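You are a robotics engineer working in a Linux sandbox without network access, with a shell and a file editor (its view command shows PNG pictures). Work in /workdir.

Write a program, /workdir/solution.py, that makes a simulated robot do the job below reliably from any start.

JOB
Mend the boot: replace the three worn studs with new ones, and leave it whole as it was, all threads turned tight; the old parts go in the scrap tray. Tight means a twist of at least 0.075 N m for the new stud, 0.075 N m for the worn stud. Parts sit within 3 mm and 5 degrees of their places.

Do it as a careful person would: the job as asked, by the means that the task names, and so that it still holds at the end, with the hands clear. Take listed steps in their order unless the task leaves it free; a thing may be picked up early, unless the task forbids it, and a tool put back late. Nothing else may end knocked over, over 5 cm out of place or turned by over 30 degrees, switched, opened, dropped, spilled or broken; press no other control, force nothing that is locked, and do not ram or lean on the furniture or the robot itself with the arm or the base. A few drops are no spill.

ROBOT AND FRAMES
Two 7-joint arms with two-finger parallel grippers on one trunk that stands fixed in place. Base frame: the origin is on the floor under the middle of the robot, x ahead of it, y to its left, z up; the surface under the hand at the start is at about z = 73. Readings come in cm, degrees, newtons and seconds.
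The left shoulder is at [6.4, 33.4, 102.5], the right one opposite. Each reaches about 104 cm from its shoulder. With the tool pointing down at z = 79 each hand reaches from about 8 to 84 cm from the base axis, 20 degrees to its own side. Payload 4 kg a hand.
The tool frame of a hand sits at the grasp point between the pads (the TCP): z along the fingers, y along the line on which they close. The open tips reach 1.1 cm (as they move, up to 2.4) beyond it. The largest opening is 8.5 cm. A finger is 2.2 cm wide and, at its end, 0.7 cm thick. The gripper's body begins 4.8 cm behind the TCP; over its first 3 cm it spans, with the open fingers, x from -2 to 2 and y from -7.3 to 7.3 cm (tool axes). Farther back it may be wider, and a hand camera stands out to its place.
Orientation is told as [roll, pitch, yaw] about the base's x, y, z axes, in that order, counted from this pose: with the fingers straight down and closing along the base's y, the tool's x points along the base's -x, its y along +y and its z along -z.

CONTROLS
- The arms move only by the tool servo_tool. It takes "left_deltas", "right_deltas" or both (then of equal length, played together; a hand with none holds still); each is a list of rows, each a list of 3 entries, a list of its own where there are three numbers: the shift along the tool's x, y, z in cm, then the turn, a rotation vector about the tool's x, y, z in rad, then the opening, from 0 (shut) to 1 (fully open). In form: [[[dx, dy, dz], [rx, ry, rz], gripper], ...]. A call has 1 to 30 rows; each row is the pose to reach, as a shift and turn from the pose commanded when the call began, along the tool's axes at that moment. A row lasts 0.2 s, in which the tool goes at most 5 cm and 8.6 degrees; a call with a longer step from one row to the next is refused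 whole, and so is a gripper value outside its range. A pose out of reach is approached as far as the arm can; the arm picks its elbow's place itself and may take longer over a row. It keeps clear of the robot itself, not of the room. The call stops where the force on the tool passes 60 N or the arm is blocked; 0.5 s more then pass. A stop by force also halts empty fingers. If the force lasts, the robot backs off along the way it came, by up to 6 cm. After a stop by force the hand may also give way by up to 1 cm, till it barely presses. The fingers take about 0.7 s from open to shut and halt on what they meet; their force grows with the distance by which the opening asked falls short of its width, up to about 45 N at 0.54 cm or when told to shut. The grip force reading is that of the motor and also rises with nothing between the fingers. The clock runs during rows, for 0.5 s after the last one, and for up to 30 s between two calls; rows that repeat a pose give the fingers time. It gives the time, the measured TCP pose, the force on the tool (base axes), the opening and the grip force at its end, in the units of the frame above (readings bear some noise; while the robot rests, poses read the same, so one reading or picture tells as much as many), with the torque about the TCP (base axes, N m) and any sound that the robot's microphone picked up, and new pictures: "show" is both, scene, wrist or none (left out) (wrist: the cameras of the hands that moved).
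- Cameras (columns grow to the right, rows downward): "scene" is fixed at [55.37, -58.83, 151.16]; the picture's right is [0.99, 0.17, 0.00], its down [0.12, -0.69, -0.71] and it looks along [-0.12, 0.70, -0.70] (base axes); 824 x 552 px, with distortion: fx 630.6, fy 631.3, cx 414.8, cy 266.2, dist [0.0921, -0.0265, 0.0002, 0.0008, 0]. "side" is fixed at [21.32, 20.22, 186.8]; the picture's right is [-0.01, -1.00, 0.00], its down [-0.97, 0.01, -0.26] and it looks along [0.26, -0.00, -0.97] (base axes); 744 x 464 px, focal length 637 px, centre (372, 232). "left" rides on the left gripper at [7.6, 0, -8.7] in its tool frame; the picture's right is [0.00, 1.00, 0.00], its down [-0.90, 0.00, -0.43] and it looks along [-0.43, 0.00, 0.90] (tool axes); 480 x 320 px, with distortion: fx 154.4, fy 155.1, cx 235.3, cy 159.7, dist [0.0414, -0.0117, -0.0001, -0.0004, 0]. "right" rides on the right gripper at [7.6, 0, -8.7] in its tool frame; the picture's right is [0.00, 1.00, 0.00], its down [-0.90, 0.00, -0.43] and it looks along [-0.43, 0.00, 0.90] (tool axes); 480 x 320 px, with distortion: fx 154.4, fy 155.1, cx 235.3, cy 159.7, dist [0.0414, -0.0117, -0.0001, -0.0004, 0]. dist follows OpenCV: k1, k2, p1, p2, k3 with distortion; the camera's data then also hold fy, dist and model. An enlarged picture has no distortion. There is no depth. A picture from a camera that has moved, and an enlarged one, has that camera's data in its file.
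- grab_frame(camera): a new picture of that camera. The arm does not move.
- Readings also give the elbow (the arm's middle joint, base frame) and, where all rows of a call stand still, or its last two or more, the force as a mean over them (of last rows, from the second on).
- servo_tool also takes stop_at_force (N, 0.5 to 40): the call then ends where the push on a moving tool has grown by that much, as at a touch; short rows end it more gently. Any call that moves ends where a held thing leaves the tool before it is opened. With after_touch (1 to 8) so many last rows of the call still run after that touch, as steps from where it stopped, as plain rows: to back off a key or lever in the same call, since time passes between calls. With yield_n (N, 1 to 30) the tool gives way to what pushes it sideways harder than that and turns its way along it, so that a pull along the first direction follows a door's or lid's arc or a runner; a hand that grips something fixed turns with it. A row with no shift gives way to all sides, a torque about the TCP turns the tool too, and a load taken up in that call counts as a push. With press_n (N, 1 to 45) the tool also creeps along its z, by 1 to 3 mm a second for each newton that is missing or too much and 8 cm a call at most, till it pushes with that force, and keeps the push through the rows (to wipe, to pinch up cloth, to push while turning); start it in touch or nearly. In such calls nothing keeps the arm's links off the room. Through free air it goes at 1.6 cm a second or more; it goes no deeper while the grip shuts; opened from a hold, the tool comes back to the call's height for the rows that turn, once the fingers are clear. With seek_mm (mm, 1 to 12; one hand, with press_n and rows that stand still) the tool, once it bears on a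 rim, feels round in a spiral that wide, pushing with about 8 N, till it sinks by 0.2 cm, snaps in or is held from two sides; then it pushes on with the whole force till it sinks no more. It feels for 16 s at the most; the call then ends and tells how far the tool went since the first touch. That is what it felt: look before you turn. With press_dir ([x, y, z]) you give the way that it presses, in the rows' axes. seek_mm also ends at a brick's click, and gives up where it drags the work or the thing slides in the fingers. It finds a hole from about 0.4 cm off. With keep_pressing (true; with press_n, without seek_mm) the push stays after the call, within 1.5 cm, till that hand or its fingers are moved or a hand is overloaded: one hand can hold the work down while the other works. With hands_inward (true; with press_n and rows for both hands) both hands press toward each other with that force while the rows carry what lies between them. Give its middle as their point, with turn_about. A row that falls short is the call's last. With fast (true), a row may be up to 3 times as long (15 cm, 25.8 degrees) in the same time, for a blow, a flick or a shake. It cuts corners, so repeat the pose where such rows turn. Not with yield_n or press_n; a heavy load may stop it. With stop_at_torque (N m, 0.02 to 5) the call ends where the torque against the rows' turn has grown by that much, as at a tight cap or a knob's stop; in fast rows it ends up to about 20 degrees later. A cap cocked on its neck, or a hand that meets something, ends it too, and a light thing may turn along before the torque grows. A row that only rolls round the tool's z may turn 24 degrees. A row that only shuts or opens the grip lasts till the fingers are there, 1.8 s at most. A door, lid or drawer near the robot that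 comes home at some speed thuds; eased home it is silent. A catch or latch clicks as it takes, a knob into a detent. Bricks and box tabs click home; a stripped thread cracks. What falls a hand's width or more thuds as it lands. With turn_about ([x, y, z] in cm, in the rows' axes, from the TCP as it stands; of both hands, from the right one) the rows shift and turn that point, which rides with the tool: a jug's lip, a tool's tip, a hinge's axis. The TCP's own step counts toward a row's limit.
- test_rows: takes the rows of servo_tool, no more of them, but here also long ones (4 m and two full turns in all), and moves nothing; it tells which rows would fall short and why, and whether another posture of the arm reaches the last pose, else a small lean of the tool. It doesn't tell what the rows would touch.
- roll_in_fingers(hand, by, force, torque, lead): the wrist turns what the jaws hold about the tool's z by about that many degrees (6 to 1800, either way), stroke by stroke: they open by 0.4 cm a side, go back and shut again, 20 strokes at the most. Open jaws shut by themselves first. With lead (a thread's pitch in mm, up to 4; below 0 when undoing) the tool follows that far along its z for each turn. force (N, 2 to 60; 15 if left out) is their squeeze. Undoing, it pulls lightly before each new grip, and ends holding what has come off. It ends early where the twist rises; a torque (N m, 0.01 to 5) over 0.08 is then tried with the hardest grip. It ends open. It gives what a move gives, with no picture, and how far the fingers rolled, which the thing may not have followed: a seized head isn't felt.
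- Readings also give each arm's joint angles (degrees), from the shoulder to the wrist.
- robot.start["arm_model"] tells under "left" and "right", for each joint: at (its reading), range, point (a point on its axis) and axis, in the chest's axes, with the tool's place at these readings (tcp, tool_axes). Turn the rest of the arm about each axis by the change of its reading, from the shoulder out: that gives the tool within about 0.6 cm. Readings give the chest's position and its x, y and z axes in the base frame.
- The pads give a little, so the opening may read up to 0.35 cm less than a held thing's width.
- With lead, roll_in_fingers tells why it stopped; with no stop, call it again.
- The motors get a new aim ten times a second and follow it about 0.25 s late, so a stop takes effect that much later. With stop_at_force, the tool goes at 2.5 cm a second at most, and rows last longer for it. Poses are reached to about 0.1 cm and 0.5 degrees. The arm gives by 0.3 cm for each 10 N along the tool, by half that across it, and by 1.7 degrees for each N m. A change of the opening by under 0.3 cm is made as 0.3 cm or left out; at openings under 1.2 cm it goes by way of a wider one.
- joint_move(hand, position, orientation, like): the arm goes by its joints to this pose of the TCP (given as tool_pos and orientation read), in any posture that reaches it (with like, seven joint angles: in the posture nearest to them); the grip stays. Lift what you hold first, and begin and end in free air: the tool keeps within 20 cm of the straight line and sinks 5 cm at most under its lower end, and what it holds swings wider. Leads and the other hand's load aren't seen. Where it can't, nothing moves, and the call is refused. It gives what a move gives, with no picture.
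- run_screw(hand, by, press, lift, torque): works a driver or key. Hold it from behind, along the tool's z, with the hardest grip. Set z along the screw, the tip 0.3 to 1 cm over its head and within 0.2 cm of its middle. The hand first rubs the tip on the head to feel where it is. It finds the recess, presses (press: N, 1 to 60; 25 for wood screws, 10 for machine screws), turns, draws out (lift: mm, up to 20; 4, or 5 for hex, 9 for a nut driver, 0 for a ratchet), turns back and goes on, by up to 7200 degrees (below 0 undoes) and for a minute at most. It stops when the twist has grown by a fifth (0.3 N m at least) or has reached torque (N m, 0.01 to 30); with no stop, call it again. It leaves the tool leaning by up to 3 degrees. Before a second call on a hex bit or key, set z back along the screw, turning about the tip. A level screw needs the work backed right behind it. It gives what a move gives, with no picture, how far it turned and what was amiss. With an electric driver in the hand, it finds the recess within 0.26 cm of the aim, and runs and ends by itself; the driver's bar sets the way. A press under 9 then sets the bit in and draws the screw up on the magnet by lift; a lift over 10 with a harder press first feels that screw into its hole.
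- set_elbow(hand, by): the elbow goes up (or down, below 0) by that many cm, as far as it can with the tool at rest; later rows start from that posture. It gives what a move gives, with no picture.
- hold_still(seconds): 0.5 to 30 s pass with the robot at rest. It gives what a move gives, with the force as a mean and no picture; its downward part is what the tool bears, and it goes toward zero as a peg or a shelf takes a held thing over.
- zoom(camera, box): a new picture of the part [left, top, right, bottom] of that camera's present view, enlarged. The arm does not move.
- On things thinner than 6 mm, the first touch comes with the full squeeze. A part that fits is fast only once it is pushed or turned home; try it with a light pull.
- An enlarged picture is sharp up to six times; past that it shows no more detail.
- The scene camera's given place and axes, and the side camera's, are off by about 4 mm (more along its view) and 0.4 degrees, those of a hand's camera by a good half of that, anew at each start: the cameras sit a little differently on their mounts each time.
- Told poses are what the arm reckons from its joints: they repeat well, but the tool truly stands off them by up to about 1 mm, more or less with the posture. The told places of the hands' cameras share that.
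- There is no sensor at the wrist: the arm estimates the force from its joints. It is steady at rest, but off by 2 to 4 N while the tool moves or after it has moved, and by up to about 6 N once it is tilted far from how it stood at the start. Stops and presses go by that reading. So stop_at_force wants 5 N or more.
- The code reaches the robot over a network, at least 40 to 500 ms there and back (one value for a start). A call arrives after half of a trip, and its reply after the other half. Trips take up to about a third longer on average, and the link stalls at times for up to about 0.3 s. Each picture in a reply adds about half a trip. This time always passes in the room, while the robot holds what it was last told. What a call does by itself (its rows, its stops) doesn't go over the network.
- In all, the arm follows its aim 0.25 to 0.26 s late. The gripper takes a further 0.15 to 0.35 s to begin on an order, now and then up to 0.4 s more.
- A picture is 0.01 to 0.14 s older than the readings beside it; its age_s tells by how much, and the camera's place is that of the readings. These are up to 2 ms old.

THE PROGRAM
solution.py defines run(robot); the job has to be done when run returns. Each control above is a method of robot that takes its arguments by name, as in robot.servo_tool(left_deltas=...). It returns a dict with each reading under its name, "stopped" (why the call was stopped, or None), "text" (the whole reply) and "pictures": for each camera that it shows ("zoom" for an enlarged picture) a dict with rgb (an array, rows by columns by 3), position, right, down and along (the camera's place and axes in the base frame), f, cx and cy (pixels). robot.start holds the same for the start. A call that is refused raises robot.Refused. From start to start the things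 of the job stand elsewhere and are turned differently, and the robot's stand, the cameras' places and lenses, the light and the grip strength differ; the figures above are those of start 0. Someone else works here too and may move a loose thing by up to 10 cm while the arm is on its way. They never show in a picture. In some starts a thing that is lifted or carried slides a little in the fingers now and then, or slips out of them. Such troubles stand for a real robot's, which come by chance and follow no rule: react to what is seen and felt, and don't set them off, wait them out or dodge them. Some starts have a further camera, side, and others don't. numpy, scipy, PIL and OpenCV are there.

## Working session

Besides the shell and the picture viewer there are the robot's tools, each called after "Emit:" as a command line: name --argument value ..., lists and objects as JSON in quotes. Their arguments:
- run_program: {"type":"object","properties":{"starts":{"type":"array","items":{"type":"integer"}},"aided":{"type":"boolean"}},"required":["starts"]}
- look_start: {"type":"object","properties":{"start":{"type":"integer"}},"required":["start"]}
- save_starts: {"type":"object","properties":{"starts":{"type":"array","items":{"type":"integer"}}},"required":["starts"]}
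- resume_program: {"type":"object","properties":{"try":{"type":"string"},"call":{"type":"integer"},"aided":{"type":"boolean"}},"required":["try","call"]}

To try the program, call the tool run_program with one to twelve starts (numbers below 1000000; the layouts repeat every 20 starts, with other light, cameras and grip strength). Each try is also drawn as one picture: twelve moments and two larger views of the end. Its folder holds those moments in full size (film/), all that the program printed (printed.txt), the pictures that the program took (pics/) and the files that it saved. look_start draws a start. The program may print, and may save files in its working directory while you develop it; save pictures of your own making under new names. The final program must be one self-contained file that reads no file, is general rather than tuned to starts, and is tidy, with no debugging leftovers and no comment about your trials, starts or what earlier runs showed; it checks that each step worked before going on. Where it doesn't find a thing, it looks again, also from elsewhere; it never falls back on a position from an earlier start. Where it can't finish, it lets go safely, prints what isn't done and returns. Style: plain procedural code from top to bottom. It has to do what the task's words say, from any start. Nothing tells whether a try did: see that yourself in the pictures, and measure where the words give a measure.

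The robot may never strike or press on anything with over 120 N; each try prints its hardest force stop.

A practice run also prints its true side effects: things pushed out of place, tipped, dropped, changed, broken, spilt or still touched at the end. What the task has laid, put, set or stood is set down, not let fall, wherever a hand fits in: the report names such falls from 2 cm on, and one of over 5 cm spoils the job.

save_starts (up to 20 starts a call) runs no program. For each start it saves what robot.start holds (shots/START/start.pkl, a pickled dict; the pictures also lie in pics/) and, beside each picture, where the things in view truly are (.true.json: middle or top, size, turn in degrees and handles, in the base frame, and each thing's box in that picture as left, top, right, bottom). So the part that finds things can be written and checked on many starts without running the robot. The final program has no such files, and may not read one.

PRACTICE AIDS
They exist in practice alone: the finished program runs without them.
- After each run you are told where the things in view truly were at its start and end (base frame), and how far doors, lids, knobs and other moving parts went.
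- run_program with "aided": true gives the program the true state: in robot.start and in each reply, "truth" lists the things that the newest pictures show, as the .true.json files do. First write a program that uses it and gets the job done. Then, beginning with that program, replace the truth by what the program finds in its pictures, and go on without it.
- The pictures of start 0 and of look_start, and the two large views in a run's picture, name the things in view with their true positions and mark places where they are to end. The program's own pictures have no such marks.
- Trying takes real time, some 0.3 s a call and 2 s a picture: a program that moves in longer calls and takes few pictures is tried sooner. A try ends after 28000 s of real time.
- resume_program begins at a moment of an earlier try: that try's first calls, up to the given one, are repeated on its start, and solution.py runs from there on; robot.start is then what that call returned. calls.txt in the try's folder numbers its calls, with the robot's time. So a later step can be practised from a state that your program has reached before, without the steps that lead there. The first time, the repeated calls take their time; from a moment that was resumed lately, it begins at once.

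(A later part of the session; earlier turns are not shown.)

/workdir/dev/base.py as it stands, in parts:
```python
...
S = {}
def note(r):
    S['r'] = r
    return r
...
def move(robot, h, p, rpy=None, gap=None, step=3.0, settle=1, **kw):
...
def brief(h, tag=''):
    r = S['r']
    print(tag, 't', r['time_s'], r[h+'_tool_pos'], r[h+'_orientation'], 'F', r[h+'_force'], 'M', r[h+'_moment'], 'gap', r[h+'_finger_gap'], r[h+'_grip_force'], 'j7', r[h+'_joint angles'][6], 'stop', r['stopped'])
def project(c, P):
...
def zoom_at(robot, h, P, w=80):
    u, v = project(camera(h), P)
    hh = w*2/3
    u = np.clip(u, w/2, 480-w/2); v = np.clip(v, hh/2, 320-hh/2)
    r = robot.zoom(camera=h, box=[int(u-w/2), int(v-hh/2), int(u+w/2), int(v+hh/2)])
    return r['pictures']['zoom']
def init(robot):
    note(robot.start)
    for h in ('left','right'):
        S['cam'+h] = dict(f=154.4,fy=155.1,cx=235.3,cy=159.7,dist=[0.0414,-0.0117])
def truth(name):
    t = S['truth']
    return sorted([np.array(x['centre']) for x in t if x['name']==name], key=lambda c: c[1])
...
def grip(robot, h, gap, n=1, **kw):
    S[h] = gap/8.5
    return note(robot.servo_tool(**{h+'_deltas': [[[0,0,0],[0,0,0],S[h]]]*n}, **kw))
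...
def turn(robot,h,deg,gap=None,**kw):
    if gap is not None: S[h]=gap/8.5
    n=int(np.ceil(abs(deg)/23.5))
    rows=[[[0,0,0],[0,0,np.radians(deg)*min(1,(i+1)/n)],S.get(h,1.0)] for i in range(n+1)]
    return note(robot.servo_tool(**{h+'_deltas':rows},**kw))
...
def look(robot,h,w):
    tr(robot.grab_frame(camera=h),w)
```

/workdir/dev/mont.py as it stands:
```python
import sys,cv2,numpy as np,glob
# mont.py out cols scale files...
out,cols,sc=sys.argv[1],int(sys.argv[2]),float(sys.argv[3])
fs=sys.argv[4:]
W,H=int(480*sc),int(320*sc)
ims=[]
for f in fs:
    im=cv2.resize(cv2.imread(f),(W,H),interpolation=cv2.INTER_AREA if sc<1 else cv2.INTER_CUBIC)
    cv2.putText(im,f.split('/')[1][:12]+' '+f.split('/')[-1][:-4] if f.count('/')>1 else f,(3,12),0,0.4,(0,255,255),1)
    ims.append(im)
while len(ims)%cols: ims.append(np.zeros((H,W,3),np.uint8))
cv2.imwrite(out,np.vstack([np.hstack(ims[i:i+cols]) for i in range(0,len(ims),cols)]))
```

Emit:
run_program --starts '[0,9]' --aided true

```text
start 0: the program ran to its end; ended at 140 s after 44 calls; force stops 0; side effects: stud0 is still touched; picture: runs/005_start0/film.png
truly, at the start (base frame, cm): new stud middle [50.3, -10.9, 76.5], turned -90.0 degrees; new stud middle [53.9, 19.5, 87.1], turned -90.0 degrees; new stud middle [48.8, 6.3, 87.1], turned -90.0 degrees; new stud middle [50.3, -16.4, 76.5], turned -90.0 degrees; new stud middle [50.3, -21.9, 76.5], turned -90.0 degrees; new stud middle [54.0, 1.1, 87.1], turned -90.0 degrees; worn stud middle [49.7, 19.5, 86.8], turned -90.0 degrees; worn stud middle [54.6, 6.9, 86.8], turned -90.0 degrees; worn stud middle [49.2, 0.3, 86.8], turned -90.0 degrees; scrap top [51.3, 35.1, 74.5], turned -90.0 degrees; scrap tray middle [51.3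, 35.1, 75.5], turned -90.0 degrees; football boot middle [51.8, 9.1, 80.3], turned -90.0 degrees; boot stud leaflet middle [79.5, 43.0, 86.3], turned -89.0 degrees; boot studs job board middle [51.3, 9.1, 74.4], turned -90.0 degrees
truly, at the end (base frame, cm): new stud middle [49.7, 19.5, 87.5], turned 110.0 degrees; new stud middle [53.9, 19.5, 87.1], turned -90.0 degrees; new stud middle [48.8, 6.3, 87.1], turned -90.0 degrees; new stud middle [50.3, -16.4, 76.5], turned -90.0 degrees; new stud middle [50.3, -21.9, 76.5], turned -90.0 degrees; new stud middle [54.0, 1.1, 87.1], turned -90.0 degrees; worn stud middle [51.3, 35.1, 75.3], turned -60.0 degrees; worn stud middle [54.6, 6.9, 86.8], turned -90.0 degrees; worn stud middle [49.2, 0.3, 86.8], turned -90.0 degrees; scrap top [51.3, 35.1, 74.5], turned -90.0 degrees; football boot middle [51.8, 9.1, 80.3], turned -90.0 degrees; boot studs job board middle [51.3, 9.1, 74.4], turned -90.0 degrees; scrap tray middle [51.3, 35.1, 75.5], turned -90.0 degrees; boot stud leaflet middle [79.5, 43.0, 86.3], turned -89.0 degrees; duster middle [68.3, -45.0, 74.7], its own corners [[75.1, -54.9, 73.1], [66.6, -53.3, 75.2], [61.7, -33.5, 73.1], [75.6, -46.8, 74.9]], 33% lying open
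 on the tool changed by as much as was asked; the commanded pose now lies on the row's line, as far along as the tool got", "left joints allow a turn about the tool's z of": [230.0, -230.0], 'stopped in row 7 (left hand)': "the force on the tool changed by as much as was asked; the commanded pose now lies on the row's line, as far along as the tool got"}
   truth [('worn', [51.3, 35.1, 75.3], -60.0, 0)]
 t 111.8 [51.21, 35.12, 95.02] [0.2, 0.3, 179.9] F [-0.5, -1.0, 0.7] M [0.18, -0.02, -0.08] gap 2.99 0.1 j7 3.0 stop None
 t 116.3 [50.55, -10.91, 94.87] [-0.1, -0.2, 90.4] F [-1.1, -0.3, 0.6] M [0.02, -0.18, -0.08] gap 2.99 0.1 j7 36.5 stop None
 t 122.4 [50.22, -10.87, 81.99] [0.4, -0.1, 89.9] F [0.2, -0.7, 2.0] M [0.04, 0.0, 0.02] gap 2.99 0.1 j7 34.6 stop None
 t 125.0 [50.35, -10.95, 78.45] [-0.2, 0.2, 90.0] F [-0.4, -0.3, 1.1] M [0.0, -0.07, 0.06] gap 2.99 0.1 j7 33.9 stop None
grip t 126.5 [50.37, -10.95, 78.54] [-0.2, 0.3, 90.0] F [-0.4, -0.4, 1.7] M [-0.07, -0.02, 0.0] gap 1.39 45.0 j7 33.8 stop None
 t 128.1 [50.28, -10.88, 81.97] [-0.1, 0.1, 90.0] F [-0.5, 0.0, -0.6] M [-0.03, 0.09, -0.1] gap 1.39 44.5 j7 34.4 stop None
 t 130.2 [50.25, -10.97, 93.06] [0.0, 0.0, 89.9] F [-0.3, -0.9, -1.5] M [0.1, 0.1, -0.05] gap 1.39 44.5 j7 36.6 stop None
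 t 135.2 [49.75, 19.56, 93.04] [-0.3, 0.4, -69.9] F [-0.8, -0.9, 0.7] M [0.14, -0.11, -0.06] gap 1.39 44.5 j7 175.4 stop None
 t 136.7 [49.65, 19.43, 90.21] [0.2, -0.2, -69.8] F [-0.4, -0.1, 0.5] M [0.02, 0.05, -0.06] gap 1.39 44.6 j7 173.9 stop None
touch t 140.0 [49.7, 19.58, 89.49] [0.1, -0.1, -70.3] F [-0.2, -0.2, 1.1] M [0.17, 0.05, 0.0] gap 1.39 44.8 j7 174.4 stop stopped in row 11 (left hand): the force on the tool changed by as much as was asked; the commanded pose now lies on the row's line, as far along as the tool got
   | ["left joints allow a turn about the tool's z of: [0.0, -360.0]", "stopped in row 11 (left hand): the force on the tool changed by as much as was asked; the commanded pose now lies on the row's line, as far along as the tool got"] {'stopped': "stopped in row 11 (left hand): the force on the tool changed by as much as was asked; the commanded pose now lies on the row's line, as far along as the tool got", "left joints allow a turn about the tool's z of": [0.0, -360.0], 'stopped in row 11 (left hand)': "the force on the tool changed by as much as was asked; the commanded pose now lies on the row's line, as far along as the tool got"}
   truth [('new ', [49.7, 19.5, 87.5], 110.0, 0)]

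start 9: the program ran to its end; ended at 139 s after 44 calls; force stops 0; side effects: stud0 is still touched; picture: runs/005_start9/film.png
truly, at the start (base frame, cm): new stud middle [45.3, -10.9, 76.5], turned -90.0 degrees; new stud middle [48.9, 19.5, 87.1], turned -90.0 degrees; new stud middle [43.8, 6.3, 87.1], turned -90.0 degrees; new stud middle [45.3, -16.4, 76.5], turned -90.0 degrees; new stud middle [45.3, -21.9, 76.5], turned -90.0 degrees; new stud middle [49.0, 1.1, 87.1], turned -90.0 degrees; worn stud middle [44.7, 19.5, 86.8], turned -90.0 degrees; worn stud middle [49.6, 6.9, 86.8], turned -90.0 degrees; worn stud middle [44.2, 0.3, 86.8], turned -90.0 degrees; scrap top [46.3, 35.1, 74.5], turned -90.0 degrees; football boot middle [46.8, 9.1, 80.3], turned -90.0 degrees; scrap tray middle [46.3, 35.1, 75.5], turned -90.0 degrees; boot studs job board middle [46.3, 9.1, 74.4], turned -90.0 degrees
truly, at the end (base frame, cm): new stud middle [44.7, 19.6, 87.5], turned 110.0 degrees; new stud middle [48.9, 19.6, 87.1], turned -90.0 degrees; new stud middle [43.8, 6.4, 87.1], turned -90.0 degrees; new stud middle [45.3, -16.4, 76.5], turned -90.0 degrees; new stud middle [45.3, -21.9, 76.5], turned -90.0 degrees; new stud middle [49.0, 1.2, 87.1], turned -90.0 degrees; worn stud middle [46.3, 35.1, 75.3], turned -60.0 degrees; worn stud middle [49.6, 7.0, 86.8], turned -90.0 degrees; worn stud middle [44.2, 0.4, 86.8], turned -90.0 degrees; scrap top [46.3, 35.1, 74.5], turned -90.0 degrees; football boot middle [46.8, 9.2, 80.3], turned -90.0 degrees; boot studs job board middle [46.3, 9.1, 74.4], turned -90.0 degrees; scrap tray middle [46.3, 35.1, 75.5], turned -90.0 degrees; boot stud leaflet middle [79.6, 30.2, 86.3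], turned -102.0 degrees; duster middle [63.3, -45.0, 74.7], its own corners [[70.1, -54.9, 73.1], [61.6, -53.3, 75.2], [56.7, -33.5, 73.1], [70.6, -46.9, 74.9]], 33% lying open
rce on the tool changed by as much as was asked; the commanded pose now lies on the row's line, as far along as the tool got", "left joints allow a turn about the tool's z of": [230.0, -240.0], 'stopped in row 8 (left hand)': "the force on the tool changed by as much as was asked; the commanded pose now lies on the row's line, as far along as the tool got"}
   truth [('worn', [46.3, 35.1, 75.3], -60.0, 0)]
 t 110.8 [46.29, 35.04, 95.01] [-0.1, -0.1, 179.5] F [0.2, -0.6, 0.8] M [0.11, 0.02, -0.09] gap 2.99 0.1 j7 7.1 stop None
 t 115.2 [45.53, -10.95, 94.94] [-0.1, -0.3, 90.1] F [-0.4, 0.1, -0.5] M [-0.07, -0.06, 0.07] gap 2.99 0.1 j7 34.6 stop None
 t 121.4 [45.24, -10.91, 81.95] [0.2, 0.1, 90.2] F [0.5, -1.1, 1.6] M [0.06, 0.07, 0.08] gap 2.99 0.1 j7 33.5 stop None
 t 124.0 [45.33, -10.92, 78.51] [-0.3, 0.3, 90.2] F [1.1, -0.3, 0.8] M [0.01, 0.07, 0.19] gap 2.99 0.0 j7 32.8 stop None
grip t 125.3 [45.33, -10.92, 78.54] [-0.3, 0.3, 90.2] F [1.0, -0.2, 0.8] M [-0.01, 0.06, 0.19] gap 1.45 44.5 j7 32.8 stop None
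 t 126.9 [45.38, -10.94, 81.99] [0.2, -0.2, 89.8] F [0.8, 1.0, -0.2] M [-0.25, 0.01, -0.15] gap 1.45 45.1 j7 33.8 stop None
 t 128.9 [45.22, -10.87, 93.01] [0.0, 0.0, 89.7] F [-0.1, -0.5, 0.8] M [0.15, 0.04, 0.05] gap 1.45 45.1 j7 35.1 stop None
 t 133.9 [44.61, 19.51, 92.95] [0.2, 0.0, -69.4] F [1.2, 1.2, 0.0] M [-0.23, 0.18, 0.07] gap 1.45 45.1 j7 175.0 stop None
 t 135.3 [44.62, 19.52, 90.24] [-0.1, -0.3, -70.4] F [-0.2, 0.2, 0.6] M [-0.05, -0.19, 0.19] gap 1.45 44.5 j7 174.6 stop None
touch t 138.5 [44.64, 19.48, 89.52] [0.0, 0.1, -69.9] F [0.6, 0.1, 1.0] M [-0.15, 0.14, 0.08] gap 1.39 44.6 j7 173.6 stop stopped in row 11 (left hand): the force on the tool changed by as much as was asked; the commanded pose now lies on the row's line, as far along as the tool got
   | ["left joints allow a turn about the tool's z of: [10.0, -360.0]", "stopped in row 11 (left hand): the force on the tool changed by as much as was asked; the commanded pose now lies on the row's line, as far along as the tool got"] {'stopped': "stopped in row 11 (left hand): the force on the tool changed by as much as was asked; the commanded pose now lies on the row's line, as far along as the tool got", "left joints allow a turn about the tool's z of": [10.0, -360.0], 'stopped in row 11 (left hand)': "the force on the tool changed by as much as was asked; the commanded pose now lies on the row's line, as far along as the tool got"}
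   truth [('new ', [44.7, 19.6, 87.5], 110.0, 0)]
```

```bash
cd /workdir; ls -la --time-style=full-iso runs/*/solution.py runs/*/printed.txt runs/*/film.png | cut -c30-; cat runs/005*/printed.txt
```

```text
366 1970-01-01 00:00:00.000000000 +0000 runs/002_start0/film.png
195 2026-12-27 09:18:54.081422093 +0000 runs/002_start0/printed.txt
306 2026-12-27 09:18:35.151589207 +0000 runs/002_start0/solution.py
275 1970-01-01 00:00:00.000000000 +0000 runs/003_start0/film.png
598 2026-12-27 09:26:18.889402117 +0000 runs/003_start0/printed.txt
794 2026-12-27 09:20:03.186546576 +0000 runs/003_start0/solution.py
419 1970-01-01 00:00:00.000000000 +0000 runs/004_start0/film.png
000 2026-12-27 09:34:39.985379614 +0000 runs/004_start0/printed.txt
689 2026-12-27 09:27:41.776583147 +0000 runs/004_start0/solution.py
276 1970-01-01 00:00:00.000000000 +0000 runs/005_start0/film.png
831 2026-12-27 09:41:24.405361451 +0000 runs/005_start0/printed.txt
099 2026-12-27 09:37:28.037782264 +0000 runs/005_start0/solution.py
486 1970-01-01 00:00:00.000000000 +0000 runs/005_start9/film.png
126 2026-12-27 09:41:27.693361304 +0000 runs/005_start9/printed.txt
099 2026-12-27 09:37:27.349965935 +0000 runs/005_start9/solution.py
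 t 9.2 [47.97, 32.55, 111.04] [-0.2, 0.2, 90.1] F [0.3, -1.4, 0.1] M [0.17, 0.03, -0.02] gap 8.53 0.1 j7 60.3 stop None
   | ["left joints allow a turn about the tool's z of: [140.0, -260.0]"] {'stopped': None, "left joints allow a turn about the tool's z of": [140.0, -260.0]}
 t 11.7 [49.63, 19.59, 93.87] [0.2, -0.2, 89.8] F [0.2, 0.0, 0.3] M [0.0, 0.06, 0.03] gap 2.58 0.1 j7 37.7 stop None
 t 13.5 [49.66, 19.52, 93.92] [0.3, -0.1, 29.7] F [-0.2, -0.4, 0.1] M [0.14, 0.03, -0.12] gap 2.58 0.0 j7 81.1 stop None
   | ["left joints allow a turn about the tool's z of: [100.0, -360.0]"] {'stopped': None, "left joints allow a turn about the tool's z of": [100.0, -360.0]}
 t 16.4 [49.61, 19.56, 88.98] [0.0, 0.1, 30.3] F [-0.4, 0.5, 0.1] M [-0.12, -0.04, 0.06] gap 2.58 0.2 j7 78.1 stop None
stroke t 26.6 [49.67, 19.6, 89.11] [0.0, 0.0, 30.1] F [0.4, -1.3, 1.6] M [0.18, 0.04, -0.05] gap 2.28 0.1 j7 83.7 stop None
   truth [('worn', [49.7, 19.5, 86.9], -150.0, 0)]
stroke t 37.2 [49.63, 19.59, 89.22] [-0.3, -0.1, 29.8] F [-0.2, -0.7, 0.1] M [0.08, -0.01, 0.04] gap 2.28 0.0 j7 82.8 stop None
stroke t 47.2 [49.65, 19.56, 89.27] [-0.1, 0.3, 30.0] F [0.0, -0.6, 0.5] M [0.01, -0.11, 0.01] gap 2.28 0.1 j7 82.9 stop None
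stroke t 57.3 [49.63, 19.51, 89.33] [-0.1, 0.0, 30.1] F [-0.7, -0.5, -0.1] M [0.02, -0.01, -0.04] gap 2.28 0.1 j7 85.1 stop None
stroke t 67.6 [49.69, 19.63, 89.37] [-0.1, 0.1, 30.1] F [-0.4, -0.9, 0.6] M [0.11, -0.02, -0.04] gap 2.28 0.0 j7 82.4 stop None
   truth [('worn', [49.7, 19.5, 87.2], -30.0, 0)]
stroke t 73.4 [49.7, 19.52, 89.5] [-0.3, -0.2, -29.9] F [0.2, -2.8, 0.2] M [-0.01, -0.12, -0.08] gap 1.39 45.2 j7 -115.1 stop None
   truth [('worn', [49.7, 19.5, 87.2], -90.0, 0)]
pull t 75.0 [49.71, 19.52, 89.5] [-0.2, -0.2, -29.9] F [1.1, -3.2, -3.8] M [0.02, -0.15, -0.05] gap 1.39 44.6 j7 -115.2 stop None
back t 76.3 [49.7, 19.52, 89.5] [-0.2, -0.3, -29.9] F [1.9, -3.2, 0.3] M [0.03, -0.17, -0.05] gap 1.39 45.2 j7 -115.1 stop None
roll t 96.2 [49.63, 19.49, 90.06] [0.0, -0.2, 20.0] F [-0.6, 0.2, -0.3] M [-0.08, -0.16, -0.18] gap 1.39 45.7 j7 -165.9 stop it has come off its thread and is still held
   | ['fingers rolled: -230.0', 'strokes: 2', 'stopped: it has come off its thread and is still held'] {'stopped': 'it has come off its thread and is still held', 'fingers rolled': -230.0, 'strokes': 2}
   truth [('worn', [49.6, 19.5, 87.8], 140.0, 0)]
 t 97.8 [49.64, 19.53, 94.08] [0.0, -0.2, 20.0] F [-0.2, -0.9, 0.0] M [0.06, -0.06, -0.16] gap 1.39 45.3 j7 -168.4 stop None
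 t 103.5 [51.18, 35.12, 92.89] [0.3, -0.2, -179.7] F [-1.3, -3.5, 0.6] M [0.51, -0.2, 0.02] gap 1.39 44.7 j7 2.5 stop None
 t 105.4 [51.31, 35.12, 78.99] [0.2, 0.0, 179.9] F [-0.3, -0.5, -1.0] M [0.08, -0.06, 0.0] gap 1.39 44.7 j7 2.8 stop None
tray t 107.5 [51.3, 35.1, 77.59] [-0.3, -0.1, 179.9] F [0.4, -1.3, 0.3] M [0.12, 0.09, 0.06] gap 1.39 45.2 j7 2.2 stop stopped in row 7 (left hand): the force on the tool changed by as much as was asked; the commanded pose now lies on the row's line, as far along as the tool got
   | ["left joints allow a turn about the tool's z of: [230.0, -230.0]", "stopped in row 7 (left hand): the force on the tool changed by as much as was asked; the commanded pose now lies on the row's line, as far along as the tool got"] {'stopped': "stopped in row 7 (left hand): the force on the tool changed by as much as was asked; the commanded pose now lies on the row's line, as far along as the tool got", "left joints allow a turn about the tool's z of": [230.0, -230.0], 'stopped in row 7 (left hand)': "the force on the tool changed by as much as was asked; the commanded pose now lies on the row's line, as far along as the tool got"}
   truth [('worn', [51.3, 35.1, 75.3], -60.0, 0)]
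 t 111.8 [51.21, 35.12, 95.02] [0.2, 0.3, 179.9] F [-0.5, -1.0, 0.7] M [0.18, -0.02, -0.08] gap 2.99 0.1 j7 3.0 stop None
 t 116.3 [50.55, -10.91, 94.87] [-0.1, -0.2, 90.4] F [-1.1, -0.3, 0.6] M [0.02, -0.18, -0.08] gap 2.99 0.1 j7 36.5 stop None
 t 122.4 [50.22, -10.87, 81.99] [0.4, -0.1, 89.9] F [0.2, -0.7, 2.0] M [0.04, 0.0, 0.02] gap 2.99 0.1 j7 34.6 stop None
 t 125.0 [50.35, -10.95, 78.45] [-0.2, 0.2, 90.0] F [-0.4, -0.3, 1.1] M [0.0, -0.07, 0.06] gap 2.99 0.1 j7 33.9 stop None
grip t 126.5 [50.37, -10.95, 78.54] [-0.2, 0.3, 90.0] F [-0.4, -0.4, 1.7] M [-0.07, -0.02, 0.0] gap 1.39 45.0 j7 33.8 stop None
 t 128.1 [50.28, -10.88, 81.97] [-0.1, 0.1, 90.0] F [-0.5, 0.0, -0.6] M [-0.03, 0.09, -0.1] gap 1.39 44.5 j7 34.4 stop None
 t 130.2 [50.25, -10.97, 93.06] [0.0, 0.0, 89.9] F [-0.3, -0.9, -1.5] M [0.1, 0.1, -0.05] gap 1.39 44.5 j7 36.6 stop None
 t 135.2 [49.75, 19.56, 93.04] [-0.3, 0.4, -69.9] F [-0.8, -0.9, 0.7] M [0.14, -0.11, -0.06] gap 1.39 44.5 j7 175.4 stop None
 t 136.7 [49.65, 19.43, 90.21] [0.2, -0.2, -69.8] F [-0.4, -0.1, 0.5] M [0.02, 0.05, -0.06] gap 1.39 44.6 j7 173.9 stop None
touch t 140.0 [49.7, 19.58, 89.49] [0.1, -0.1, -70.3] F [-0.2, -0.2, 1.1] M [0.17, 0.05, 0.0] gap 1.39 44.8 j7 174.4 stop stopped in row 11 (left hand): the force on the tool changed by as much as was asked; the commanded pose now lies on the row's line, as far along as the tool got
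   | ["left joints allow a turn about the tool's z of: [0.0, -360.0]", "stopped in row 11 (left hand): the force on the tool changed by as much as was asked; the commanded pose now lies on the row's line, as far along as the tool got"] {'stopped': "stopped in row 11 (left hand): the force on the tool changed by as much as was asked; the commanded pose now lies on the row's line, as far along as the tool got", "left joints allow a turn about the tool's z of": [0.0, -360.0], 'stopped in row 11 (left hand)': "the force on the tool changed by as much as was asked; the commanded pose now lies on the row's line, as far along as the tool got"}
   truth [('new ', [49.7, 19.5, 87.5], 110.0, 0)]
 t 6.6 [41.02, 20.37, 113.76] [0.2, -0.2, -71.4] F [0.9, -1.0, 1.1] M [0.1, 0.12, 0.02] gap 8.53 0.0 j7 175.3 stop None
   | ['left hand out of reach, approached as far as the arm can: row 1 (row 1: joint 6, 7 at its end (1 is at the shoulder); short by 0.1 cm and 22.0 degrees)', "left joints allow a turn about the tool's z of: [0.0, -360.0]"] {'stopped': None, 'left hand out of reach, approached as far as the arm can': 'row 1 (row 1: joint 6, 7 at its end (1 is at the shoulder); short by 0.1 cm and 22.0 degrees)', "left joints allow a turn about the tool's z of": [0.0, -360.0]}
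 t 11.7 [44.61, 19.5, 94.0] [0.2, 0.1, 90.1] F [-0.1, -0.7, 0.7] M [0.01, -0.01, 0.02] gap 2.64 0.2 j7 36.7 stop None
 t 13.4 [44.69, 19.51, 93.99] [-0.3, 0.3, 30.1] F [-0.2, -2.5, 1.6] M [0.23, -0.05, -0.04] gap 2.64 0.1 j7 72.4 stop None
   | ["left joints allow a turn about the tool's z of: [110.0, -300.0]"] {'stopped': None, "left joints allow a turn about the tool's z of": [110.0, -300.0]}
 t 16.3 [44.61, 19.53, 89.06] [0.0, 0.0, 29.8] F [0.5, 0.8, -1.0] M [-0.25, 0.04, 0.0] gap 2.64 0.0 j7 69.8 stop None
stroke t 26.3 [44.7, 19.55, 89.09] [-0.1, -0.1, 29.9] F [-0.7, 0.5, -1.0] M [-0.24, -0.1, 0.01] gap 2.29 0.0 j7 77.5 stop None
   truth [('worn', [44.7, 19.5, 86.9], -150.0, 0)]
stroke t 36.8 [44.68, 19.54, 89.23] [0.0, 0.0, 29.6] F [1.4, -0.2, -1.5] M [-0.14, 0.29, 0.06] gap 2.29 0.1 j7 75.0 stop None
stroke t 46.7 [44.71, 19.47, 89.31] [0.0, -0.4, 29.7] F [1.4, -0.7, -0.1] M [-0.05, 0.17, -0.01] gap 2.29 0.0 j7 77.2 stop None
stroke t 56.7 [44.66, 19.49, 89.34] [0.0, 0.1, 29.7] F [1.3, 0.3, 0.6] M [-0.16, 0.14, -0.07] gap 2.29 0.0 j7 77.9 stop None
stroke t 66.6 [44.67, 19.57, 89.41] [0.0, 0.0, 29.7] F [1.3, 0.3, -1.8] M [-0.11, 0.14, -0.03] gap 2.29 0.0 j7 77.8 stop None
   truth [('worn', [44.6, 19.5, 87.2], -30.0, 0)]
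stroke t 72.6 [44.74, 19.38, 89.48] [0.3, 0.0, -30.3] F [1.2, -2.6, 1.7] M [-0.21, 0.12, 0.0] gap 1.45 44.8 j7 -111.5 stop None
   truth [('worn', [44.6, 19.5, 87.2], -90.0, 0)]
pull t 74.2 [44.74, 19.38, 89.48] [0.3, 0.0, -30.3] F [2.6, -3.5, -3.1] M [-0.21, 0.07, 0.0] gap 1.45 45.1 j7 -111.6 stop None
back t 75.6 [44.74, 19.38, 89.48] [0.3, 0.0, -30.3] F [1.7, -3.5, 1.5] M [-0.19, 0.11, 0.0] gap 1.45 45.0 j7 -111.6 stop None
roll t 95.2 [44.58, 19.43, 90.03] [0.5, -0.4, 20.0] F [0.6, 0.0, 0.5] M [-0.14, -0.05, -0.15] gap 1.39 45.2 j7 -161.8 stop it has come off its thread and is still held
   | ['fingers rolled: -230.0', 'strokes: 2', 'stopped: it has come off its thread and is still held'] {'stopped': 'it has come off its thread and is still held', 'fingers rolled': -230.0, 'strokes': 2}
   truth [('worn', [44.6, 19.5, 87.8], 140.0, 1)]
 t 96.9 [44.62, 19.42, 94.09] [0.5, -0.4, 20.0] F [-0.4, -0.2, -0.1] M [0.03, -0.05, -0.13] gap 1.39 44.5 j7 -164.5 stop None
 t 102.5 [46.25, 35.11, 92.97] [0.1, 0.0, -180.0] F [0.8, 1.2, 0.0] M [-0.23, 0.06, -0.07] gap 1.39 44.5 j7 7.7 stop None
 t 104.5 [46.3, 35.08, 78.98] [0.1, 0.0, -179.9] F [-1.2, 2.6, 0.5] M [-0.34, -0.18, 0.07] gap 1.39 45.1 j7 10.9 stop None
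tray t 106.8 [46.35, 35.1, 77.56] [0.1, 0.0, -179.9] F [0.5, 3.0, 1.3] M [-0.48, 0.02, -0.02] gap 1.39 44.7 j7 11.2 stop stopped in row 8 (left hand): the force on the tool changed by as much as was asked; the commanded pose now lies on the row's line, as far along as the tool got
   | ["left joints allow a turn about the tool's z of: [230.0, -240.0]", "stopped in row 8 (left hand): the force on the tool changed by as much as was asked; the commanded pose now lies on the row's line, as far along as the tool got"] {'stopped': "stopped in row 8 (left hand): the force on the tool changed by as much as was asked; the commanded pose now lies on the row's line, as far along as the tool got", "left joints allow a turn about the tool's z of": [230.0, -240.0], 'stopped in row 8 (left hand)': "the force on the tool changed by as much as was asked; the commanded pose now lies on the row's line, as far along as the tool got"}
   truth [('worn', [46.3, 35.1, 75.3], -60.0, 0)]
 t 110.8 [46.29, 35.04, 95.01] [-0.1, -0.1, 179.5] F [0.2, -0.6, 0.8] M [0.11, 0.02, -0.09] gap 2.99 0.1 j7 7.1 stop None
 t 115.2 [45.53, -10.95, 94.94] [-0.1, -0.3, 90.1] F [-0.4, 0.1, -0.5] M [-0.07, -0.06, 0.07] gap 2.99 0.1 j7 34.6 stop None
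 t 121.4 [45.24, -10.91, 81.95] [0.2, 0.1, 90.2] F [0.5, -1.1, 1.6] M [0.06, 0.07, 0.08] gap 2.99 0.1 j7 33.5 stop None
 t 124.0 [45.33, -10.92, 78.51] [-0.3, 0.3, 90.2] F [1.1, -0.3, 0.8] M [0.01, 0.07, 0.19] gap 2.99 0.0 j7 32.8 stop None
grip t 125.3 [45.33, -10.92, 78.54] [-0.3, 0.3, 90.2] F [1.0, -0.2, 0.8] M [-0.01, 0.06, 0.19] gap 1.45 44.5 j7 32.8 stop None
 t 126.9 [45.38, -10.94, 81.99] [0.2, -0.2, 89.8] F [0.8, 1.0, -0.2] M [-0.25, 0.01, -0.15] gap 1.45 45.1 j7 33.8 stop None
 t 128.9 [45.22, -10.87, 93.01] [0.0, 0.0, 89.7] F [-0.1, -0.5, 0.8] M [0.15, 0.04, 0.05] gap 1.45 45.1 j7 35.1 stop None
 t 133.9 [44.61, 19.51, 92.95] [0.2, 0.0, -69.4] F [1.2, 1.2, 0.0] M [-0.23, 0.18, 0.07] gap 1.45 45.1 j7 175.0 stop None
 t 135.3 [44.62, 19.52, 90.24] [-0.1, -0.3, -70.4] F [-0.2, 0.2, 0.6] M [-0.05, -0.19, 0.19] gap 1.45 44.5 j7 174.6 stop None
touch t 138.5 [44.64, 19.48, 89.52] [0.0, 0.1, -69.9] F [0.6, 0.1, 1.0] M [-0.15, 0.14, 0.08] gap 1.39 44.6 j7 173.6 stop stopped in row 11 (left hand): the force on the tool changed by as much as was asked; the commanded pose now lies on the row's line, as far along as the tool got
   | ["left joints allow a turn about the tool's z of: [10.0, -360.0]", "stopped in row 11 (left hand): the force on the tool changed by as much as was asked; the commanded pose now lies on the row's line, as far along as the tool got"] {'stopped': "stopped in row 11 (left hand): the force on the tool changed by as much as was asked; the commanded pose now lies on the row's line, as far along as the tool got", "left joints allow a turn about the tool's z of": [10.0, -360.0], 'stopped in row 11 (left hand)': "the force on the tool changed by as much as was asked; the commanded pose now lies on the row's line, as far along as the tool got"}
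   truth [('new ', [44.7, 19.6, 87.5], 110.0, 0)]
```

```bash
cd /workdir; python3 dev/mont.py v/m.png 4 0.75 runs/005_start0/pics/*zoom*.png  runs/005_start9/pics/*zoom*.png
```

```text
(no output)
```

View /workdir/v/m.png

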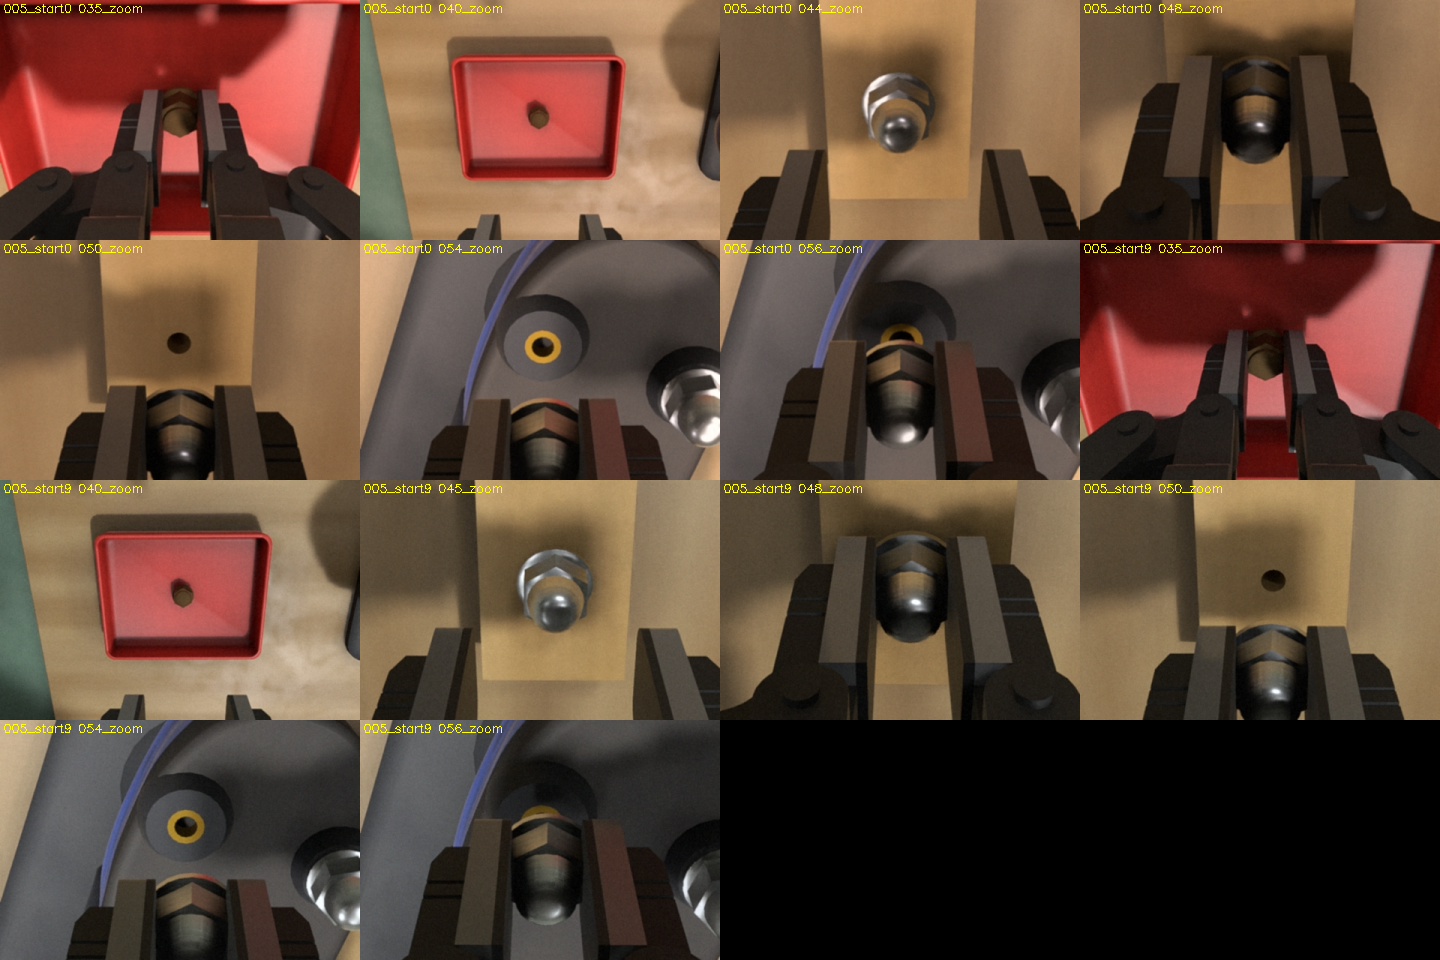

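```bash
cd /workdir; tail -10 runs/005_start0/calls.txt | tr '\n' ';'
python3 - <<'E'
s=open('dev/base.py').read()
s=s.replace("S = {}\n","S = {}\ndef print(*a):\n    open('log.txt','a').write(' '.join(str(x) for x in a)+'\\n')\n",1)
s=s.replace("'stop', r['stopped'])","'stop', r['stopped'] and r['stopped'][:90], [l[:150] for l in r['text'].split('\\n') if not l.startswith(('left','right','chest','time_s','stopped'))] or '')")
open('dev/base.py','w').write(s)
E
cat dev/base.py > solution.py; cat >> solution.py <<'E'
def run(robot):
    init(robot)
    h='left'; S[h]=0
    w=np.array([49.7,19.5,86.8])
    brief(h)
    move(robot,h,[w[0],w[1],93],[0,0,170]); brief(h)
    turn(robot,h,-210); brief(h)
    move(robot,h,[w[0],w[1],90.2],[0,0,20]); brief(h)
    move(robot,h,[w[0],w[1],88.8],[0,0,20],stop_at_force=5,step=0.1); brief(h,'touch'); look(robot,h,w)
    note(robot.servo_tool(left_deltas=[[[0,0,0],[0,0,0],0]]*5,press_n=5)); brief(h,'press'); look(robot,h,w)
    n=13
    note(robot.servo_tool(left_deltas=[[[0,0,0],[0,0,np.radians(300)*(i+1)/n],0] for i in range(n)],press_n=5)); brief(h,'turn'); look(robot,h,w)
    note(robot.servo_tool(left_deltas=[[[0,0,-0.35],[0,0,0],0]]*3)); brief(h,'pull'); look(robot,h,w)
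    note(robot.servo_tool(left_deltas=[[[0,0,0.35],[0,0,0],0]]*3)); brief(h,'back')
    grip(robot,h,2.3); turn(robot,h,-300); brief(h,'ret'); look(robot,h,w)
    for k in range(8):
        grip(robot,h,0); brief(h,'grip')
        y0=S['r'][h+'_orientation'][2]
        note(robot.servo_tool(left_deltas=[[[0,0,0.067*(i+1)/n],[0,0,np.radians(300)*(i+1)/n],0] for i in range(n)],stop_at_torque=0.1)); brief(h,'turn'); look(robot,h,w)
        if S['r']['stopped']: break
        grip(robot,h,2.3); turn(robot,h,-300)
    zoom_at(robot,h,w)
    y1=S['r'][h+'_orientation'][2]
    grip(robot,h,2.3); brief(h,'open')
    if (y0-y1)%360>100: turn(robot,h,-120)
    grip(robot,h,0); brief(h,'grip'); look(robot,h,w)
    for k in range(14):
        note(robot.servo_tool(left_deltas=[[[0,0,0],[0,0,np.radians(4)],0]]*3)); brief(h,'step'); look(robot,h,w)
E
```

```text
35 126.7 s zoom;36 128.1 s servo_tool;37 128.3 s zoom;38 130.2 s servo_tool;39 135.2 s servo_tool;40 135.5 s zoom;41 136.7 s servo_tool;42 136.9 s zoom;43 140.0 s servo_tool;44 140.2 s grab_frame;
```

Emit:
resume_program --try "005_start0" --call 38 --aided true

```text
start 0: the program ran to its end; ended at 235 s after 65 calls; force stops 0; side effects: stud0 is still touched; picture: runs/006_start0/film.png
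truly, at the start (base frame, cm): new stud middle [50.3, -10.9, 76.5], turned -90.0 degrees; new stud middle [53.9, 19.5, 87.1], turned -90.0 degrees; new stud middle [48.8, 6.3, 87.1], turned -90.0 degrees; new stud middle [50.3, -16.4, 76.5], turned -90.0 degrees; new stud middle [50.3, -21.9, 76.5], turned -90.0 degrees; new stud middle [54.0, 1.1, 87.1], turned -90.0 degrees; worn stud middle [49.7, 19.5, 86.8], turned -90.0 degrees; worn stud middle [54.6, 6.9, 86.8], turned -90.0 degrees; worn stud middle [49.2, 0.3, 86.8], turned -90.0 degrees; scrap top [51.3, 35.1, 74.5], turned -90.0 degrees; scrap tray middle [51.3, 35.1, 75.5], turned -90.0 degrees; football boot middle [51.8, 9.1, 80.3], turned -90.0 degrees; boot stud leaflet middle [79.5, 43.0, 86.3], turned -89.0 degrees; boot studs job board middle [51.3, 9.1, 74.4], turned -90.0 degrees
truly, at the end (base frame, cm): new stud middle [49.7, 19.6, 87.2], turned -23.0 degrees; new stud middle [53.9, 19.5, 87.1], turned -90.0 degrees; new stud middle [48.8, 6.4, 87.1], turned -90.0 degrees; new stud middle [50.3, -16.4, 76.5], turned -90.0 degrees; new stud middle [50.3, -21.9, 76.5], turned -90.0 degrees; new stud middle [54.0, 1.1, 87.1], turned -90.0 degrees; worn stud middle [51.3, 35.1, 75.3], turned -60.0 degrees; worn stud middle [54.6, 6.9, 86.8], turned -90.0 degrees; worn stud middle [49.2, 0.4, 86.8], turned -90.0 degrees; scrap top [51.3, 35.1, 74.5], turned -90.0 degrees; football boot middle [51.8, 9.2, 80.3], turned -90.0 degrees; boot studs job board middle [51.3, 9.1, 74.4], turned -90.0 degrees; scrap tray middle [51.3, 35.1, 75.5], turned -90.0 degrees; boot stud leaflet middle [79.5, 43.0, 86.3], turned -89.0 degrees; duster middle [68.3, -45.0, 74.7], its own corners [[75.1, -54.9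, 73.1], [66.6, -53.3, 75.2], [61.7, -33.5, 73.1], [75.6, -46.8, 74.9]], 33% lying open
```

```bash
cd /workdir; cat runs/006*/log.txt | sed 's/stop None//; s/   truth//' | paste -sd'\n' | cut -c1-260
```

```text
 t 130.2 [50.25, -10.97, 93.06] [0.0, 0.0, 89.9] F [-0.3, -0.9, -1.5] M [0.1, 0.1, -0.05] gap 1.39 44.8 j7 36.6  
 t 133.3 [49.74, 19.52, 93.06] [-0.3, -0.1, 170.0] F [-0.2, -1.5, -0.5] M [0.22, -0.11, -0.04] gap 1.39 44.7 j7 -8.9  
 t 137.2 [49.72, 19.48, 93.07] [0.5, 0.3, 19.8] F [0.2, 1.4, -1.3] M [-0.25, 0.05, 0.03] gap 1.39 44.6 j7 -160.9  
 t 138.3 [49.67, 19.5, 90.21] [0.0, -0.1, 20.3] F [-0.4, 0.3, 1.6] M [-0.06, -0.02, 0.0] gap 1.39 44.4 j7 -159.8  
touch t 141.2 [49.69, 19.55, 89.5] [0.0, -0.1, 20.3] F [-0.5, 1.0, 1.6] M [-0.17, 0.0, 0.09] gap 1.39 45.1 j7 -159.6 stop stopped in row 11 (left hand): the force on the tool changed by as much as was asked; the  
 [('new ', [49.7, 19.5, 87.5], -160.0, 0)]
press t 143.2 [49.69, 19.55, 89.5] [0.0, 0.0, 20.3] F [-3.4, 0.7, 6.0] M [-0.16, 0.02, 0.08] gap 1.39 45.2 j7 -159.6  
 [('new ', [49.7, 19.5, 87.5], -160.0, 0)]
turn t 152.1 [49.7, 19.54, 89.41] [-0.2, 0.2, 80.0] F [-2.8, 0.3, 5.6] M [0.04, 0.01, -0.13] gap 1.39 44.8 j7 96.8  
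 [('new ', [49.7, 19.5, 87.4], -100.0, 0)]
pull t 153.7 [49.7, 19.54, 89.41] [-0.2, 0.1, 80.0] F [-2.6, -0.4, -1.9] M [0.03, -0.02, -0.13] gap 1.39 44.6 j7 96.7  
 [('new ', [49.7, 19.5, 87.4], -100.0, 0)]
back t 155.3 [49.7, 19.54, 89.41] [-0.2, 0.1, 80.0] F [-4.1, 0.2, 3.8] M [0.05, 0.04, -0.1] gap 1.39 44.6 j7 96.7  
ret t 162.6 [49.75, 19.51, 89.16] [-0.1, -0.2, 20.3] F [0.2, -1.2, 1.1] M [0.26, 0.07, -0.13] gap 2.28 0.1 j7 -158.9  
 [('new ', [49.7, 19.5, 87.4], -100.0, 0)]
grip t 164.7 [49.73, 19.54, 89.19] [-0.1, -0.2, 20.2] F [-0.8, 0.5, 1.2] M [0.3, 0.07, -0.11] gap 1.8 44.7 j7 -158.8  
turn t 171.7 [49.72, 19.6, 89.32] [-0.3, -0.1, 80.0] F [-4.5, 3.6, 3.7] M [0.21, -0.07, -0.04] gap 1.39 44.8 j7 35.3  
 [('new ', [49.7, 19.5, 87.4], -40.0, 0)]
grip t 180.0 [49.75, 19.57, 89.13] [-0.1, -0.3, 20.1] F [-0.2, 0.9, 1.5] M [0.34, 0.14, -0.01] gap 1.8 44.1 j7 -159.3  
turn t 184.6 [49.72, 19.62, 89.28] [-0.4, -0.2, 79.6] F [-3.7, 5.1, 1.7] M [0.21, -0.1, -0.09] gap 1.39 44.5 j7 37.1  
 [('new ', [49.7, 19.6, 87.3], 20.0, 0)]
grip t 193.3 [49.8, 19.6, 89.25] [-0.4, -0.1, 20.2] F [-0.9, 0.5, 3.3] M [0.17, -0.1, -0.06] gap 1.39 44.5 j7 -158.8  
turn t 197.9 [49.71, 19.64, 89.2] [-0.3, -0.1, 79.8] F [-1.5, 1.9, 3.9] M [-0.01, -0.1, -0.1] gap 1.39 45.3 j7 35.1  
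 [('new ', [49.7, 19.6, 87.2], 80.0, 0)]
grip t 206.2 [49.81, 19.58, 88.98] [0.0, -0.4, 20.0] F [-1.5, 1.1, 0.9] M [0.3, 0.0, -0.13] gap 1.8 44.6 j7 -159.4  
turn t 207.8 [49.81, 19.53, 88.98] [0.1, -0.2, -27.9] F [-0.3, -1.3, 0.4] M [0.14, -0.04, -0.06] gap 1.8 45.0 j7 -127.2 stop stopped in row 3 (left hand): the torque grew by the amount asked; the commanded pose is n 
 [('new ', [49.7, 19.6, 87.2], 32.0, 0)]
open t 209.7 [49.8, 19.53, 88.97] [0.1, -0.2, -27.8] F [-0.2, -1.8, 0.2] M [0.23, 0.05, -0.05] gap 2.31 0.1 j7 -127.2  
grip t 211.2 [49.8, 19.52, 89.17] [0.1, -0.2, -27.8] F [-1.0, -2.0, 3.3] M [0.24, 0.0, -0.14] gap 1.39 44.4 j7 -127.3  
 [('new ', [49.7, 19.6, 87.2], 32.0, 0)]
step t 212.9 [49.8, 19.52, 89.17] [0.0, -0.3, -31.7] F [-1.4, -1.3, 3.6] M [0.12, 0.04, -0.15] gap 1.43 44.5 j7 -124.0  
 [('new ', [49.7, 19.6, 87.2], 29.0, 0)]
step t 214.5 [49.79, 19.52, 89.17] [-0.1, -0.3, -35.7] F [-2.2, -1.8, 4.1] M [0.19, 0.0, -0.18] gap 1.43 45.0 j7 -120.5  
 [('new ', [49.7, 19.6, 87.2], 25.0, 0)]
step t 216.1 [49.79, 19.52, 89.17] [0.0, -0.3, -39.8] F [-2.0, -1.1, 4.6] M [0.1, -0.19, -0.11] gap 1.43 44.9 j7 -117.1  
 [('new ', [49.7, 19.6, 87.2], 21.0, 0)]
step t 217.7 [49.79, 19.51, 89.17] [0.0, -0.3, -43.5] F [-2.4, -0.7, 4.0] M [0.1, -0.13, -0.12] gap 1.43 45.0 j7 -113.9  
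 [('new ', [49.7, 19.6, 87.2], 17.0, 0)]
step t 219.4 [49.78, 19.5, 89.17] [0.1, -0.2, -47.7] F [-1.4, 0.0, 4.5] M [-0.05, -0.07, -0.08] gap 1.43 44.9 j7 -110.6  
 [('new ', [49.7, 19.6, 87.2], 13.0, 0)]
step t 221.0 [49.78, 19.5, 89.17] [0.1, -0.2, -51.8] F [-1.0, -0.2, 4.1] M [0.03, 0.03, -0.14] gap 1.43 44.5 j7 -107.2  
 [('new ', [49.7, 19.6, 87.2], 9.0, 0)]
step t 222.6 [49.78, 19.5, 89.17] [0.1, -0.2, -55.5] F [-0.9, -0.8, 4.3] M [0.06, 0.14, -0.19] gap 1.43 44.9 j7 -104.0  
 [('new ', [49.7, 19.6, 87.2], 5.0, 0)]
step t 224.3 [49.77, 19.49, 89.17] [0.1, -0.2, -59.9] F [-1.5, -0.8, 4.9] M [0.09, 0.11, -0.05] gap 1.43 45.0 j7 -100.3  
 [('new ', [49.7, 19.6, 87.2], 1.0, 0)]
step t 225.9 [49.77, 19.49, 89.17] [0.1, -0.2, -63.5] F [-1.4, -0.7, 5.1] M [0.12, 0.1, -0.11] gap 1.43 45.0 j7 -97.3  
 [('new ', [49.7, 19.6, 87.2], -3.0, 0)]
step t 227.5 [49.76, 19.49, 89.17] [0.1, -0.2, -67.6] F [-0.5, -0.4, 5.3] M [0.08, 0.12, -0.11] gap 1.43 45.0 j7 -93.9  
 [('new ', [49.7, 19.6, 87.2], -7.0, 0)]
step t 229.2 [49.76, 19.49, 89.17] [0.0, -0.2, -71.6] F [-2.7, -0.5, 5.5] M [-0.01, 0.19, -0.13] gap 1.43 44.9 j7 -90.6  
 [('new ', [49.7, 19.6, 87.2], -11.0, 0)]
step t 230.9 [49.75, 19.49, 89.17] [0.2, -0.3, -75.9] F [-3.2, 0.3, 4.6] M [-0.11, 0.26, -0.1] gap 1.43 44.2 j7 -87.0  
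 [('new ', [49.7, 19.6, 87.2], -15.0, 0)]
step t 232.5 [49.75, 19.49, 89.17] [0.1, -0.3, -79.7] F [-2.5, 0.1, 5.3] M [0.02, 0.16, -0.06] gap 1.43 44.7 j7 -83.8  
 [('new ', [49.7, 19.6, 87.2], -19.0, 0)]
step t 234.1 [49.75, 19.49, 89.17] [0.0, -0.3, -83.5] F [-1.8, 0.6, 5.2] M [-0.1, 0.3, -0.11] gap 1.43 44.7 j7 -79.9  
 [('new ', [49.7, 19.6, 87.2], -23.0, 0)]
```

```bash
cd /workdir; cat dev/base.py > solution.py; cat >> solution.py <<'E'
def run(robot):
    init(robot)
    S['truth'] = robot.start['truth']
    worn, new = truth('worn stud'), truth('new stud')
    boot=truth('football boot')[0]
    h='right'
    move(robot,'left',[48,42,108],[0,0,-30])
    def tt(w):
        r=robot.grab_frame(camera=h)
        print('     ',[(t['centre'],t['yaw']) for t in r['truth'] if (t['name'].endswith('stud') and np.hypot(*(np.array(t['centre'])-w)[:2])<2) or t['name']=='football boot'])
    w=new[3]
    move(robot,h,[w[0],w[1],94],[0,0,-30],gap=2.6)
    move(robot,h,[w[0],w[1],89.05],[0,0,-30],stop_at_force=8); brief(h)
    r=note(robot.roll_in_fingers(hand=h,by=120,force=30,lead=0.8,torque=0.15)); brief(h,'roll.15'); print(r['stopped']); tt(w)
    r=note(robot.roll_in_fingers(hand=h,by=120,force=30,lead=0.8,torque=0.25)); brief(h,'roll.25'); print(r['stopped']); tt(w)
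    S[h]=2.6/8.5
    move(robot,h,[w[0],w[1],94],[0,0,-30],gap=2.6)
    w=new[4]
    move(robot,h,[w[0],w[1],94],[0,0,-30],gap=2.6)
    move(robot,h,[w[0],w[1],89.05],[0,0,-30],stop_at_force=8); brief(h)
    grip(robot,h,0,3); brief(h,'grip')
    for k in range(14):
        note(robot.servo_tool(right_deltas=[[[0,0,0],[0,0,np.radians(3 if k<8 else 8)],0]]*3)); brief(h,'step'); tt(w)
    grip(robot,h,2.6); brief(h,'open'); tt(w)
    move(robot,h,[w[0],w[1],94])
E
```

```text
(no output)
```

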